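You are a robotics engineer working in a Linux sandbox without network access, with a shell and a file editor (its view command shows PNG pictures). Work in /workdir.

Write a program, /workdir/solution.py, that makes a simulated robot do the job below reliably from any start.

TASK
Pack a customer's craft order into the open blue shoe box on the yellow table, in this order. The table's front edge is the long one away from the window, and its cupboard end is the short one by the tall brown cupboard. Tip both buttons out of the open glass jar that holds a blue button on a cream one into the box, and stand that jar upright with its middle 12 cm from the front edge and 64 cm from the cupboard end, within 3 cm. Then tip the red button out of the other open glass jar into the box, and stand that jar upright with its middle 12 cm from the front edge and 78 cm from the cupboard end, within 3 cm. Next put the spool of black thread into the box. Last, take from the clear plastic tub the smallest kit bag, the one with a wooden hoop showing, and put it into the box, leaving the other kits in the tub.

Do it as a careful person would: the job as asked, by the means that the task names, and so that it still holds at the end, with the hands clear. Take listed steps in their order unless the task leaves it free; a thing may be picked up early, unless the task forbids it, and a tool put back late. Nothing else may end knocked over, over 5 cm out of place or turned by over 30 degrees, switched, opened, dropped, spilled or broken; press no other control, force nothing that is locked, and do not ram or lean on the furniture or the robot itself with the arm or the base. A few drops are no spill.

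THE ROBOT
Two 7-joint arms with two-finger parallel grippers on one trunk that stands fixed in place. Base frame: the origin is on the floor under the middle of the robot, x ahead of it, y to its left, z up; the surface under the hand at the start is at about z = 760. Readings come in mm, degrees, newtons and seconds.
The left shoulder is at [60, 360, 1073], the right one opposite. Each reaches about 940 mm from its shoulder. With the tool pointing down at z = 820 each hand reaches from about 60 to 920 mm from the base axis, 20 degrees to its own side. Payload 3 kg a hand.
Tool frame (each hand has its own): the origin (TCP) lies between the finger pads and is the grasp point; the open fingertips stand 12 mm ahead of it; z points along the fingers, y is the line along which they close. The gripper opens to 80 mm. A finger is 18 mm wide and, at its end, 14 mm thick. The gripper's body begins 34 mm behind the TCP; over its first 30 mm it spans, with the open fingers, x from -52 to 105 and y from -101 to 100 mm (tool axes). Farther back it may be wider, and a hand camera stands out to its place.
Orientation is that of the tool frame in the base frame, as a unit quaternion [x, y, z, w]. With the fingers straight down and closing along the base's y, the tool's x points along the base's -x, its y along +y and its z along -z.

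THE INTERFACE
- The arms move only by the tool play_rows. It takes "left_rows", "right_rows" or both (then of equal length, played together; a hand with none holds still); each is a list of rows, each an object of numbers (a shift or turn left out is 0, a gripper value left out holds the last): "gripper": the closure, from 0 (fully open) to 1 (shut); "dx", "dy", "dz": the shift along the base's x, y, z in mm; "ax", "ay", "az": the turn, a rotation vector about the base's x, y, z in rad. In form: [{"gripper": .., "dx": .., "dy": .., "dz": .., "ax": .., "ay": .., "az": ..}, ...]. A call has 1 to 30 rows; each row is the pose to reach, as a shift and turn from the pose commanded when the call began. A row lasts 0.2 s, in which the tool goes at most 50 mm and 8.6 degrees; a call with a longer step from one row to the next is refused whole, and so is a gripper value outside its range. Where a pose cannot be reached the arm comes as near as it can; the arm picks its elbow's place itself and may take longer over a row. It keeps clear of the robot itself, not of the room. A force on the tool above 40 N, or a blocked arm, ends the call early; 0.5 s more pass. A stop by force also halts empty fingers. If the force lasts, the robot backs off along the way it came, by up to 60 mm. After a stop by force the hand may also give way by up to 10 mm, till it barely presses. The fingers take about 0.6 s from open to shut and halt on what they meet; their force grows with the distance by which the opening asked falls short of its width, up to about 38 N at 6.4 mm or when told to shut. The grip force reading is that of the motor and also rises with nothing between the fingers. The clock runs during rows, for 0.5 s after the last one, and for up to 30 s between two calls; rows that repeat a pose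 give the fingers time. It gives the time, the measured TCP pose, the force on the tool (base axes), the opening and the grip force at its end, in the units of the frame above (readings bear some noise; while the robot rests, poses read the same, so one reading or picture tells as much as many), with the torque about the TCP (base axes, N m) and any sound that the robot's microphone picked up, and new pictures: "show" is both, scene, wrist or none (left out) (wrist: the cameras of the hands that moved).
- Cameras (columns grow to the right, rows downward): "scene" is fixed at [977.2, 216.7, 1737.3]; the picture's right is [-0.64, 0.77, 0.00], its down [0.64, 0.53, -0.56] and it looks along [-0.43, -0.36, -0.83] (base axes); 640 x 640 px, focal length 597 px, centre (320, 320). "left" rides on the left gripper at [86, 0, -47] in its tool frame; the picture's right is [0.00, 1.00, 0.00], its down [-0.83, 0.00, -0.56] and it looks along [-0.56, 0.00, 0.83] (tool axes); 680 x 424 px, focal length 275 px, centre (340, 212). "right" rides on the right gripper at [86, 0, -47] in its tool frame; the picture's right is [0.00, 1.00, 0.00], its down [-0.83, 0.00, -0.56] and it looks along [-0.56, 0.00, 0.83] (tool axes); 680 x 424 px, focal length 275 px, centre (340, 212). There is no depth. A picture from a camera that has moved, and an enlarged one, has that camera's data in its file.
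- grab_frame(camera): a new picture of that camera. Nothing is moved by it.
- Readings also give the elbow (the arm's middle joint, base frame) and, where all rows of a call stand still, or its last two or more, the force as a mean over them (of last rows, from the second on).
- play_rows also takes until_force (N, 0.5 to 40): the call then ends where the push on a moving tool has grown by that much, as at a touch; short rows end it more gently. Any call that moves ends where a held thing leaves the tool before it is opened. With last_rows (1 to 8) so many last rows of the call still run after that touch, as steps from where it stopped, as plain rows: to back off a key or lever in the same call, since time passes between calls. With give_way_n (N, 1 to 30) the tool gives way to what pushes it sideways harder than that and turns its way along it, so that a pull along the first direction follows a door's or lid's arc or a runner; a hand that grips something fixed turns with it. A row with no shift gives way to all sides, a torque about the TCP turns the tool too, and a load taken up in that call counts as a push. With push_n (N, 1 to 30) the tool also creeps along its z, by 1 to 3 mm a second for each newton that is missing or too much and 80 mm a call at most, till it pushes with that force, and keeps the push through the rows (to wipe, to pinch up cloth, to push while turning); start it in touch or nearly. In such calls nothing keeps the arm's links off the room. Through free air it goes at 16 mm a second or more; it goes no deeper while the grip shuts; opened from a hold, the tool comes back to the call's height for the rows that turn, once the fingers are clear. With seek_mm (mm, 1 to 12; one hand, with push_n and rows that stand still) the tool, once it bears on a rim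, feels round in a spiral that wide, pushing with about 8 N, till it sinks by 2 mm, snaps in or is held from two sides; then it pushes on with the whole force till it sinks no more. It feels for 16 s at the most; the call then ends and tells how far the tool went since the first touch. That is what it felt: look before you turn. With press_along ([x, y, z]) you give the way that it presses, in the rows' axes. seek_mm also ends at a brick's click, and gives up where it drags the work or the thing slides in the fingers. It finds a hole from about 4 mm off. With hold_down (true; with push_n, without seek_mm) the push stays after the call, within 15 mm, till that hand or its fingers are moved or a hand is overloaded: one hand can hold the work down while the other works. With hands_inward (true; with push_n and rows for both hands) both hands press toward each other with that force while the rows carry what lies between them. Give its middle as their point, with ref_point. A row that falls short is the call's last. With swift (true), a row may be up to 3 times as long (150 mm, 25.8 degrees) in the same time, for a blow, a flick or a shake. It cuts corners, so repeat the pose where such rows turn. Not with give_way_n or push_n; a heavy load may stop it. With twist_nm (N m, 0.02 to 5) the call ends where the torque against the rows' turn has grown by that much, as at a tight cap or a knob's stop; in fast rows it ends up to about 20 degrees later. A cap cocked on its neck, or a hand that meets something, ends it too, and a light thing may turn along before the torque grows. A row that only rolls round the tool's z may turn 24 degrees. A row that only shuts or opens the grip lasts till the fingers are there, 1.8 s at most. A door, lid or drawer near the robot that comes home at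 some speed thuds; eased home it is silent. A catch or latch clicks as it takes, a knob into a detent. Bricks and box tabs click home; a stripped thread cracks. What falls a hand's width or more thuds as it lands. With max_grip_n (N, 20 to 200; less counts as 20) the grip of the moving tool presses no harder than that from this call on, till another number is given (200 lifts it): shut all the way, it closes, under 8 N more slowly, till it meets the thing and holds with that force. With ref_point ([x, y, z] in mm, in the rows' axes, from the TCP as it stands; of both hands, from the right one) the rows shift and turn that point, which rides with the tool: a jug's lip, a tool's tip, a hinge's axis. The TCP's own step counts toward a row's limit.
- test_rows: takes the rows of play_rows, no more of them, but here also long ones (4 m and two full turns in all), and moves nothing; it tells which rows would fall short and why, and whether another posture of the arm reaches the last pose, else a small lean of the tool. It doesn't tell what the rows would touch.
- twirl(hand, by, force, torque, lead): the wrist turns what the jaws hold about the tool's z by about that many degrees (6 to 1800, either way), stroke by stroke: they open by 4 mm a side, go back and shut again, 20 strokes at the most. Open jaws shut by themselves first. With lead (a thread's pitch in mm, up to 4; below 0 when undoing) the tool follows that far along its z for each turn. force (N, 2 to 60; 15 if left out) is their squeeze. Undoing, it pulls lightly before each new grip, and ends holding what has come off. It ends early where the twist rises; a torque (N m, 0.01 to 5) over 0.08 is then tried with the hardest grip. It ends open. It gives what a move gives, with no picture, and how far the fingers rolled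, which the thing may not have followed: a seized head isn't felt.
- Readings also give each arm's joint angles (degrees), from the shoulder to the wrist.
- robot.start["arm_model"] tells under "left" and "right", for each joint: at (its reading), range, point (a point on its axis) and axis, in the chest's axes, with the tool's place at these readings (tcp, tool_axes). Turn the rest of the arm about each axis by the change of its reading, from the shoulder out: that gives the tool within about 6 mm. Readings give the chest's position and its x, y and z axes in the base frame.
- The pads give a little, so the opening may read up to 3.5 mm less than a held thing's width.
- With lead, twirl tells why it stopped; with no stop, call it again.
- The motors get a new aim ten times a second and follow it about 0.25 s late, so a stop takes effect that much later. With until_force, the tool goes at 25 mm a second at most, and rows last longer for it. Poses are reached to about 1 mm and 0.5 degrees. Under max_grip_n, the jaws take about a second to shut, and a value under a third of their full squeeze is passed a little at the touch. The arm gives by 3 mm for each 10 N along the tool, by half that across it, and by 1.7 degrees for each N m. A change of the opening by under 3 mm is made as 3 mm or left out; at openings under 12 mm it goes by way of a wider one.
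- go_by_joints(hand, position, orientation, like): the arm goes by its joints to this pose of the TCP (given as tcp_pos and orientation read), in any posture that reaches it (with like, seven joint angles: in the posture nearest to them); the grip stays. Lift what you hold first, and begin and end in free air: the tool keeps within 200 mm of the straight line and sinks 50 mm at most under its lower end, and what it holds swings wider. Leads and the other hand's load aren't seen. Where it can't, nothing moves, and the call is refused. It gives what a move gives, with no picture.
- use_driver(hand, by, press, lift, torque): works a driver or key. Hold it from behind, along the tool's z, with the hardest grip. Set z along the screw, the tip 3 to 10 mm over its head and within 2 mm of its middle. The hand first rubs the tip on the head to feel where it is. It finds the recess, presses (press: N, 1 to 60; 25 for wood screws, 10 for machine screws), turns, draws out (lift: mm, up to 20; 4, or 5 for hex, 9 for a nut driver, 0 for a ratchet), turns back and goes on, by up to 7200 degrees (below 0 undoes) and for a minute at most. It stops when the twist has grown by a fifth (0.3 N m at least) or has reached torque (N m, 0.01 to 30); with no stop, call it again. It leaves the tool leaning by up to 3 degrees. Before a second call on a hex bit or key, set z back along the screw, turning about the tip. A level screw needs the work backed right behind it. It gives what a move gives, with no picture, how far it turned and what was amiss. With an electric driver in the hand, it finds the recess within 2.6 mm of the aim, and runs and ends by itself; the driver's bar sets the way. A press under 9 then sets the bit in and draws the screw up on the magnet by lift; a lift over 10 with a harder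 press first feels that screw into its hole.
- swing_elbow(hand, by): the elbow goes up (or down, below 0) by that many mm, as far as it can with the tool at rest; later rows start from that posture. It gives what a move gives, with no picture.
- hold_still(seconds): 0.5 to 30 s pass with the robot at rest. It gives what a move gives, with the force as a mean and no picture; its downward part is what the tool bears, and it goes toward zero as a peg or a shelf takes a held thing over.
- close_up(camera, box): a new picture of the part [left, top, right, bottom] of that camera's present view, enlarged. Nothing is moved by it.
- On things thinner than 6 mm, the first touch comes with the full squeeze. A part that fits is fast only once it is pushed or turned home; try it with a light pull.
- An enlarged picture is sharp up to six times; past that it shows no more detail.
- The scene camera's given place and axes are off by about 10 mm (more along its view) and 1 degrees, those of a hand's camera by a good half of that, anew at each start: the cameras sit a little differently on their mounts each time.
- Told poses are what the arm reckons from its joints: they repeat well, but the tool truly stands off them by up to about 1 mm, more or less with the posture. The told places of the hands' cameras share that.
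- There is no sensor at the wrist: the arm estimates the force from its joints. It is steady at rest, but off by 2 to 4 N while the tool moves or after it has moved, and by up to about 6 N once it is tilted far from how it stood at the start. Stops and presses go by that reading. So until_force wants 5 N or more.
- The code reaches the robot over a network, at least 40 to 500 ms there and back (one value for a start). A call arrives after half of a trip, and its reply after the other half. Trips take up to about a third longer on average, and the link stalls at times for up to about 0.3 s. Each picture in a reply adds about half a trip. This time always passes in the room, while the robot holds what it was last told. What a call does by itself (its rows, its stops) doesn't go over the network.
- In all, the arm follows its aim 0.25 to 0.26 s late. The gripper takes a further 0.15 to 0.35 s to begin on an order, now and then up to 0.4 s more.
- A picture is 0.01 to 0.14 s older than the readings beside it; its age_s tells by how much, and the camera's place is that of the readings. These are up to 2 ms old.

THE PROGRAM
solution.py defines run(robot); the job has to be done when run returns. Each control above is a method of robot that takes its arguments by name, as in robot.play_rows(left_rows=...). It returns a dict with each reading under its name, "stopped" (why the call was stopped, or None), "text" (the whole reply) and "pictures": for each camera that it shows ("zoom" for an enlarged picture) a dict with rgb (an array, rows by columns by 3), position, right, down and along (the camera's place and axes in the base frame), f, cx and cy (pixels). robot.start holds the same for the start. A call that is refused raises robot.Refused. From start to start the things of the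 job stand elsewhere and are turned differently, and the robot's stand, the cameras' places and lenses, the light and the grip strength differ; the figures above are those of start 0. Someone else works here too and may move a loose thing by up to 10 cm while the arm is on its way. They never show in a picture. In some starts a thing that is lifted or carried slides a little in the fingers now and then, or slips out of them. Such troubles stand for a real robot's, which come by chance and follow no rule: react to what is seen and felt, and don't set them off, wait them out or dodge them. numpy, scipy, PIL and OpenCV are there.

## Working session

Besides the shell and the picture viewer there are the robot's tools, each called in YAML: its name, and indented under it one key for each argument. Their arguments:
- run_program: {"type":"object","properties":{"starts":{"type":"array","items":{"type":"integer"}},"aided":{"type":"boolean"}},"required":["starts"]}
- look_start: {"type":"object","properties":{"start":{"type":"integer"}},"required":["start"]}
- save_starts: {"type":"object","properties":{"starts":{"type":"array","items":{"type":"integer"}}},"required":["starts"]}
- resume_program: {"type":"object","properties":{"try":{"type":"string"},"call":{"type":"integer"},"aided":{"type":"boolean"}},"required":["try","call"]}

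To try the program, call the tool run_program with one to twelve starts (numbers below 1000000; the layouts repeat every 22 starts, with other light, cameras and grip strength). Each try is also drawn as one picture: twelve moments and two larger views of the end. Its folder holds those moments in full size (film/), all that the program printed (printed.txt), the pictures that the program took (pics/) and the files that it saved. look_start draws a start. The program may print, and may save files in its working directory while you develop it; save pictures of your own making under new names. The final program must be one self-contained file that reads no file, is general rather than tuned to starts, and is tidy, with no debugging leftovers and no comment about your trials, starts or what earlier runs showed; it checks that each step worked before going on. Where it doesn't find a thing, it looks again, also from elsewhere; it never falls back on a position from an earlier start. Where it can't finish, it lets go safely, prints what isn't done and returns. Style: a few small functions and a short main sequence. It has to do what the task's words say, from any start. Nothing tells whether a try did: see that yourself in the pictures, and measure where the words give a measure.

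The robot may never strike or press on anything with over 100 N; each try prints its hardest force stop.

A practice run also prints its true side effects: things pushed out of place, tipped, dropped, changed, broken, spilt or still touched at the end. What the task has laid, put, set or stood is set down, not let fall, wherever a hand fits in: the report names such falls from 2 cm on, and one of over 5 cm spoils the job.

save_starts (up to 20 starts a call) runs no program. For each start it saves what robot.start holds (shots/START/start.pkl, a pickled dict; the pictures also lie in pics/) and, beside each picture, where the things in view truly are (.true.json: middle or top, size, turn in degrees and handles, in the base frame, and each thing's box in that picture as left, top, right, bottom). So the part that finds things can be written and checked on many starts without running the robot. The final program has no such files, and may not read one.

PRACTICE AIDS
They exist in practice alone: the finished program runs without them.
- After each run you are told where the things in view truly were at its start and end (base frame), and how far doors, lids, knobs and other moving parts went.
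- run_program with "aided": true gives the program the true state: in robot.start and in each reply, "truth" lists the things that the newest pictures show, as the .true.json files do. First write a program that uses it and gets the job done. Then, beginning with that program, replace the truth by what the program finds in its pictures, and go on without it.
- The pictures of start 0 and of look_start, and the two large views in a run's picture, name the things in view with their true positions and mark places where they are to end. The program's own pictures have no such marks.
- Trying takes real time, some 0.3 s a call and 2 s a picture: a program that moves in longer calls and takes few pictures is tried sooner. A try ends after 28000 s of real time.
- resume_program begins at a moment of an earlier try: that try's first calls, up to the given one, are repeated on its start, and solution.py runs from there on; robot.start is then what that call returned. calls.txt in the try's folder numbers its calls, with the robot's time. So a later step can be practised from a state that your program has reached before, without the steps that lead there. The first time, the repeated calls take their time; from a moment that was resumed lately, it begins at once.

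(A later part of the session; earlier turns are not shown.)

```bash
cd /workdir; ls; cat p_motion.py; cat aided2.py; cat p_dev.py
```

```text
aided1.py
aided2.py
base.py
cal_dev.py
e1.py
e2.py
e3.py
fix0l.npy
fix0r.npy
kin_dev.py
lib_dev.py
mont.py
p_dev.py
p_motion.py
pics
runs
shots
solution.py
start0
t1.py
v
"""Packs the craft order into the shoe box. Lengths are in mm and angles in degrees, in the base frame."""
import itertools

import cv2
import numpy as np
from scipy.optimize import least_squares, minimize
from scipy.spatial.transform import Rotation

TABLE = 760.0
X, Y, Z = np.eye(3)
EYE = np.array([86.0, 0.0, -47.0])
LENS = np.array([[0, -0.8277, -0.5612], [1, 0, 0], [0, -0.5612, 0.8277]])


class Trouble(Exception):
    """A step went wrong; it may be tried again after a new look."""


# ---------------------------------------------------------------- geometry

def rot(axis, angle):
    return Rotation.from_rotvec(np.radians(angle) * axis / np.linalg.norm(axis)).as_matrix()


def heading(azimuth):
    return rot(Z, azimuth)[:, 0]


def at(point, z):
    return np.array([point[0], point[1], z], float)


def apart(a, b):
    return np.hypot(a[0] - b[0], a[1] - b[1])


def slant(azimuth, lean):
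    """Tool axes leaning from straight down towards the azimuth; above 0 the camera is on the low side."""
    return rot(Z, azimuth) @ rot(Y, 180 - lean)


def view_pose(target, azimuth, lean, distance):
    """Tool pose whose camera sees the target from this distance, leaning so far from straight down."""
    axes = slant(azimuth, lean - 34)
    return np.asarray(target, float) - axes @ (distance * LENS[:, 2] + EYE), axes


def block(*spans):
    ticks = [np.linspace(a, b, int(abs(b - a) // 14) + 2) for a, b in spans]
    return np.stack(np.meshgrid(*ticks), -1).reshape(-1, 3)


def hand_points(gap):
    """The gripper, its camera and the wrist as points in the tool frame."""
    wrist = block((-50, 50), (-50, 50), (-100, -260))
    parts = [block((-22, 22), (-101, 101), (-34, -48)), block((-31, 31), (-102, 102), (-50, -100)),
             block((-52, -30), (-20, 20), (-36, -70)), block((78, 110), (-17, 17), (-50, -86)),
             block((30, 80), (-8, 8), (-75, -100)), wrist[np.hypot(wrist[:, 0], wrist[:, 1]) < 56]]
    for side in (-1, 1):
        parts.append(block((-9, 9), (side * gap / 2, side * (gap / 2 + 14)), (12, -8)))
        parts.append(block((-10, 10), (side * gap / 2, side * (gap / 2 + 26)), (-20, -34)))
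    return np.vstack(parts)


# ---------------------------------------------------------------- arms

class Linkage:
    """One arm's joints, to choose postures that stay well inside their ranges."""

    def __init__(self, start, side):
        model, chest = start["arm_model"][side], np.array(start["chest position"])
        self.zero, self.tool = np.array(model["at"]), np.array(model["tool_axes"]).T
        self.low, self.high = np.array(model["range"]).T
        self.points, self.tcp = model["point"] + chest, model["tcp"] + chest
        self.axes = model["axis"] / np.linalg.norm(model["axis"], axis=1, keepdims=True)

    def forward(self, joints):
        turn, shift, points, axes = np.eye(3)[None], np.zeros((len(joints), 3)), [], []
        for point, axis, angle in zip(self.points, self.axes, np.radians(joints - self.zero).T):
            points.append(turn @ point + shift)
            turn = turn @ Rotation.from_rotvec(np.outer(angle, axis)).as_matrix()
            axes.append(turn @ axis)
            shift = points[-1] - turn @ point
        return turn @ self.tcp + shift, turn @ self.tool, np.stack(points, 1), np.stack(axes, 1)

    def posture(self, position, tool, near):
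        """Joint angles for the pose with the elbow high, or None where it is out of reach."""
        seeds = itertools.product((-40, 0, 40), [35], (-30, 0, 30), [110], (-110, 0, 110), [60], (-160, -45, 70))
        joints = np.array([near, *seeds], float)
        for _ in range(30):
            tcp, turn, points, axes = self.forward(joints)
            miss = np.hstack([(position - tcp) / 300, Rotation.from_matrix(tool @ turn.mT).as_rotvec()])
            rates = np.concatenate([np.cross(axes, tcp[:, None] - points) / 300, axes], 2)
            step = np.degrees(rates @ np.linalg.solve(rates.mT @ rates + 1e-3 * np.eye(6), miss[..., None]))[..., 0]
            step /= np.maximum(1, np.abs(step).max(1, keepdims=True) / 25)
            joints = np.clip(joints + step, self.low + [8, 8, 8, 38, 8, 8, 8], self.high - 8)
        margin = np.minimum(joints - self.low, self.high - joints).min(1)
        merit = np.minimum(margin, 30) + points[:, 3, 2] / 8 - np.abs(joints - near).mean(1) / 4
        merit[np.linalg.norm(miss, axis=1) > 0.004] = -np.inf
        return joints[np.argmax(merit)] if np.isfinite(merit.max()) else None


class Arm:
    def __init__(self, robot, side):
        self.robot, self.side, self.linkage = robot, side, Linkage(robot.start, side)
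        self.mount = np.zeros(6)
        self.read(robot.start)

    def read(self, reply):
        self.position = np.array(reply[self.side + "_tcp_pos"])
        self.axes = Rotation.from_quat(reply[self.side + "_orientation"]).as_matrix()
        self.gap, self.joints = reply[self.side + "_finger_gap"], np.array(reply[self.side + "_joint angles"])
        return reply["stopped"]

    def reaches(self, *poses):
        return all(self.linkage.posture(*pose, self.joints) is not None for pose in poses)

    def play(self, poses, gap=None, **options):
        rows = []
        for position, axes in poses:
            change = *(position - self.position), *Rotation.from_matrix(axes @ self.axes.T).as_rotvec()
            rows.append(dict(zip(("dx", "dy", "dz", "ax", "ay", "az"), map(float, change))))
            if gap is not None:
                rows[-1]["gripper"] = 1 - gap / 80
        return self.read(self.robot.play_rows(**{self.side + "_rows": rows}, **options))

    def glide(self, *way, step=45, **options):
        """Goes straight from pose to pose; returns why it stopped early, if it did."""
        poses = []
        for (p, a), (q, b) in itertools.pairwise([(self.position, self.axes), *way]):
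            turn = Rotation.from_matrix(b @ a.T).as_rotvec()
            count = int(max(np.linalg.norm(q - p) / step, np.degrees(np.linalg.norm(turn)) / 8)) + 1
            poses += [(p + (q - p) * t, Rotation.from_rotvec(turn * t).as_matrix() @ a)
                      for t in np.arange(1, count + 1) / count]
        for first in range(0, len(poses), 30):
            if stopped := self.play(poses[first:first + 30], **options):
                return stopped

    def move(self, *way, **options):
        stopped = self.glide(*way, **options)
        position, axes = way[-1]
        off = np.degrees(Rotation.from_matrix(axes @ self.axes.T).magnitude())
        if stopped or np.linalg.norm(position - self.position) > 6 or off > 5:
            raise Trouble(stopped or f"the {self.side} hand fell short")

    def travel(self, position, axes):
        """Goes through free air into a good posture."""
        joints = self.linkage.posture(position, axes, self.joints)
        if joints is None:
            raise Trouble(f"the {self.side} hand cannot reach there")
        try:
            stopped = self.read(self.robot.go_by_joints(
                hand=self.side, position=position.tolist(), like=joints.tolist(),
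                orientation=Rotation.from_matrix(axes).as_quat().tolist()))
        except self.robot.Refused:
            return self.move((position, axes))
        if stopped:
            raise Trouble(stopped)

    def grip(self, gap):
        self.read(self.robot.play_rows(**{self.side + "_rows": [{"gripper": 1 - gap / 80}]}))

    def look(self):
        return View(self.robot.grab_frame(camera=self.side)["pictures"][self.side], self.mount)

def clearance(P, box, posts):
    q = np.abs((P - box[0]) @ rot(Z, box[1]))
    d = np.column_stack([q[:, 0] - 156, q[:, 1] - 96, P[:, 2] - TABLE - 116])
    gaps = [np.linalg.norm(np.maximum(d, 0), axis=1) + np.minimum(d.max(1), 0)]
    for c, r, h in posts:
        d = np.column_stack([np.linalg.norm((P - c)[:, :2], axis=1) - r, P[:, 2] - TABLE - h])
        gaps.append(np.linalg.norm(np.maximum(d, 0), axis=1) + np.minimum(d.max(1), 0))
    return np.min(gaps)

class World:
    def update(s, truth):
        s.truth = truth
        for t in truth:
            c = np.array(t.get('centre', t.get('top')))
            if t['name'] == 'shoe box': s.box = (at(c, TABLE), t['yaw'] % 180)
            if t['name'] == 'thread spool' and c[1] < 400: s.spool = c
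            if t['name'] == 'dream catcher kit': s.kit = c
            if t['name'] == 'yellow table': s.corner = c - [160, 860, 0]
    def jar(s, near):
        J = [np.array(t['centre']) for t in s.truth if t['name'] == 'tall jam jar']
        J = [j for j in J if apart(j, near) < 110]
        return min(J, key=lambda j: apart(j, near)) if J else near
W = World()
def look(arm, label, cam=None):
    arm.robot.label = label
    W.update(arm.robot.grab_frame(camera=cam or arm.side)['truth'])

def best(arm, p, options, posts, gap=80, back=70):
    H = hand_points(gap); out = []
    for cost, R in options:
        c = min(clearance(p - b * R[:, 2] + H @ R.T, W.box, posts) for b in (0, back / 2, back))
        out.append((min(c, 20) - cost, c, cost, R))
    for _, c, cost, R in sorted(out, key=lambda o: -o[0]):
        if arm.reaches((p, R), (at(p, 950), R)):
            print('   clear', round(c), 'cost', cost); return R
    raise Trouble('no reach')

TH = 50
def pour_jar(L, k, jars, goal):
    L.travel(*view_pose(at(jars[k], 820), -40, 28, 220)); look(L, f'jar{k}_top')
    for _ in range(3):
        jars[k] = W.jar(jars[k]); posts = [(jars[1 - k], 33, 88), (W.spool, 14, 43)]
        p = at(jars[k], 844.5); G = best(L, p, [(abs(a + 70) / 10, slant(a, TH)) for a in range(-110, 50, 5)], posts)
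        p = p - 3 * at(G[:, 2], 0)
        L.travel(p - 75 * G[:, 2] + 70 * Z, G); look(L, f'jar{k}_high'); L.move((p - 60 * G[:, 2], G)); look(L, f'jar{k}_pre')
        if apart(W.jar(jars[k]), jars[k]) > 3: continue
        L.move((p, G), step=15); look(L, f'jar{k}_at')
        if apart(W.jar(jars[k]), jars[k]) < 3: break
        L.move((p - 60 * G[:, 2], G), step=20)
    L.grip(0)
    L.move((at(p, 990), G), step=30); look(L, f'jar{k}_lift')
    G = slant(-100, TH)
    for _ in range(3):
        box = W.box
        p = at(box[0] - 55 * heading(box[1]), 985)
        L.move((p, G), step=35); L.move((p, G @ rot(Z, -100))); look(L, f'jar{k}_over')
        if apart(W.box[0], box[0]) < 15: break
    flip = rot(Z, 180); F = slant(-100, 98) @ flip
    L.move((p, G @ flip), (p, F), (p, F), (p, F)); look(L, f'jar{k}_tipped')
    L.move((p, G @ flip)); look(L, f'jar{k}_back')
    L.move((p, G @ rot(Z, -90)), (p, G))
    g = at(goal, 844.5); G = best(L, g, [(abs(a + 80) / 10, slant(a, TH)) for a in range(-120, 50, 5)], posts)
    L.move((at(g, 985), G), (g + 14 * Z, G), step=35); look(L, f'jar{k}_goal')
    L.glide((g - 10 * Z, G), step=5, until_force=6)
    L.grip(80)
    L.move((L.position - 60 * G[:, 2], G), step=20); look(L, f'jar{k}_left')
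    L.move((L.position + 80 * Z, G))
    jars[k] = goal

def spool(L, jars):
    L.travel(*view_pose(at(W.spool, 800), -30, 35, 240)); L.grip(60); look(L, 'spool_top')
    for _ in range(3):
        p = at(W.spool, 792)
        G = best(L, p, [(abs(a + 20) / 60 - t / 2, slant(a, t)) for a in range(-220, 130, 15) for t in (-16, -30)], [(j, 33, 88) for j in jars], 60)
        L.travel(p + 170 * Z, G); L.move((p + 50 * Z, G)); look(L, 'spool_pre')
        if apart(W.spool, p) < 4: break
    L.move((p, G), step=15); look(L, 'spool_at')
    L.grip(0); L.move((at(p, 980), G), step=30)
    for _ in range(3):
        box = W.box
        e = heading(box[1]); az = box[1] + (90 if G[0, 0] > 0 else -90)
        G = rot(heading(box[1] - 90), 14) @ slant(az, -16)
        p = box[0] + 50 * e + 7 * heading(az)
        L.travel(at(p, 980), G); look(L, 'spool_over')
        if apart(W.box[0], box[0]) < 4: break
    L.move((at(p, 812), G), step=25); look(L, 'spool_in')
    L.glide((at(p, 788), G), step=5, until_force=6)
    L.grip(45)
    L.move((at(p, 980), G), step=25); look(L, 'spool_done')

def run(robot):
    L, R = Arm(robot, 'left'), Arm(robot, 'right')
    W.update(robot.start['truth'])
    jars = sorted((np.array(t['centre']) for t in W.truth if t['name'] == 'tall jam jar'), key=lambda c: c[1])
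    for i, (t, az, lean) in enumerate([((560, -200, 760), 45, 25), ((560, -330, 760), -50, 15)]):
        R.move(view_pose(t, az, lean, 430)); look(R, f'surveyR{i}')
    R.move(view_pose(at(W.kit, 860), 0, 55, 270)); look(R, 'kit_front')
    R.move((np.array([450., -420, 1150]), slant(0, 0))); look(R, 'surveyR2')
    for i, (t, az, lean) in enumerate([((620, 180, 760), 35, 25), ((600, 80, 760), -65, 25)]):
        L.move(view_pose(t, az, lean, 380)); look(L, f'surveyL{i}')
    try:
        pour_jar(L, 0, jars, W.corner + [120, 640, 0])
        pour_jar(L, 1, jars, W.corner + [120, 780, 0])
        spool(L, jars)
        look(L, 'endS', 'scene')
    except Trouble as e:
        print('TROUBLE', e)
        look(L, 'lostL'); robot.hold_still(seconds=1)
        look(R, 'lostR'); look(L, 'lostS', 'scene')
        L.glide((L.position + 80 * Z, L.axes)); L.travel(*view_pose(at(L.position, 800), -40, 25, 280)); look(L, 'lostL2')

# ---- dev hooks
import pickle, sys
class Spy:
    def __init__(s, robot):
        s.robot, s.start, s.Refused, s.n, s.truth, s.last = robot, robot.start, robot.Refused, 0, robot.start.get('truth'), robot.start
        pickle.dump(robot.start, open('00_start.pkl', 'wb'))
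    def __getattr__(s, name):
        def call(**kw):
            s.n += 1
            f = sys._getframe(1); names = []
            while f and len(names) < 6:
                if f.f_code.co_name not in ('play', 'glide', 'move', 'travel', 'grip', 'look', 'call', '<genexpr>', '<lambda>'): names.append(f'{f.f_code.co_name}{f.f_lineno}')
                f = f.f_back
            who = getattr(s, 'label', None) or names[0]; s.label = None
            try: r = getattr(s.robot, name)(**kw)
            except s.Refused as e:
                print(f'#{s.n} {who} {name} REFUSED {e}'); raise
            if name in ('grab_frame', 'close_up'):
                cam = kw['camera']; s.truth = r.get('truth'); side = cam if cam != 'scene' else 'left'; q = s.last
                pickle.dump(dict(pic=r['pictures'][cam if name == 'grab_frame' else 'zoom'], cam=cam, p=np.array(q[side + '_tcp_pos']), R=Rotation.from_quat(q[side + '_orientation']).as_matrix(), gap=q[side + '_finger_gap'], truth=s.truth), open(f'{s.n:03d}_{who}.pkl', 'wb'))
                seen = [f"{t['name'].split()[-1]}{[int(x) for x in t['centre']]}".replace(' ', '') + (f"t{t['tilt']}" if t.get('tilt') else '') for t in s.truth or [] if 'centre' in t and any(k in t['name'] for k in ('shoe box', 'jam jar', 'coat button', 'thread spool', 'dream'))]
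                print(f'#{s.n} {who} look {cam}', *seen)
            elif name != 'test_rows':
                s.last = r; h = kw.get('hand') or ('right' if 'right_rows' in kw else 'left')
                print(f"#{s.n} {who} {name[:4]} {h[0]} t={r['time_s']} p={[round(x) for x in r[h + '_tcp_pos']]} Fz={r[h + '_contact_force'][2]} gap={r[h + '_finger_gap']}/{r[h + '_grip_force']} q={[int(x) for x in r[h + '_joint angles']]}".replace(', ', ','), (r['stopped'] or '')[:100], *[l for l in r['text'].split('\n') if 'heard' in l])
            return r
        return call
_run = run
def run(robot):
    _run(Spy(robot))
    print('\n' * 3000)
```

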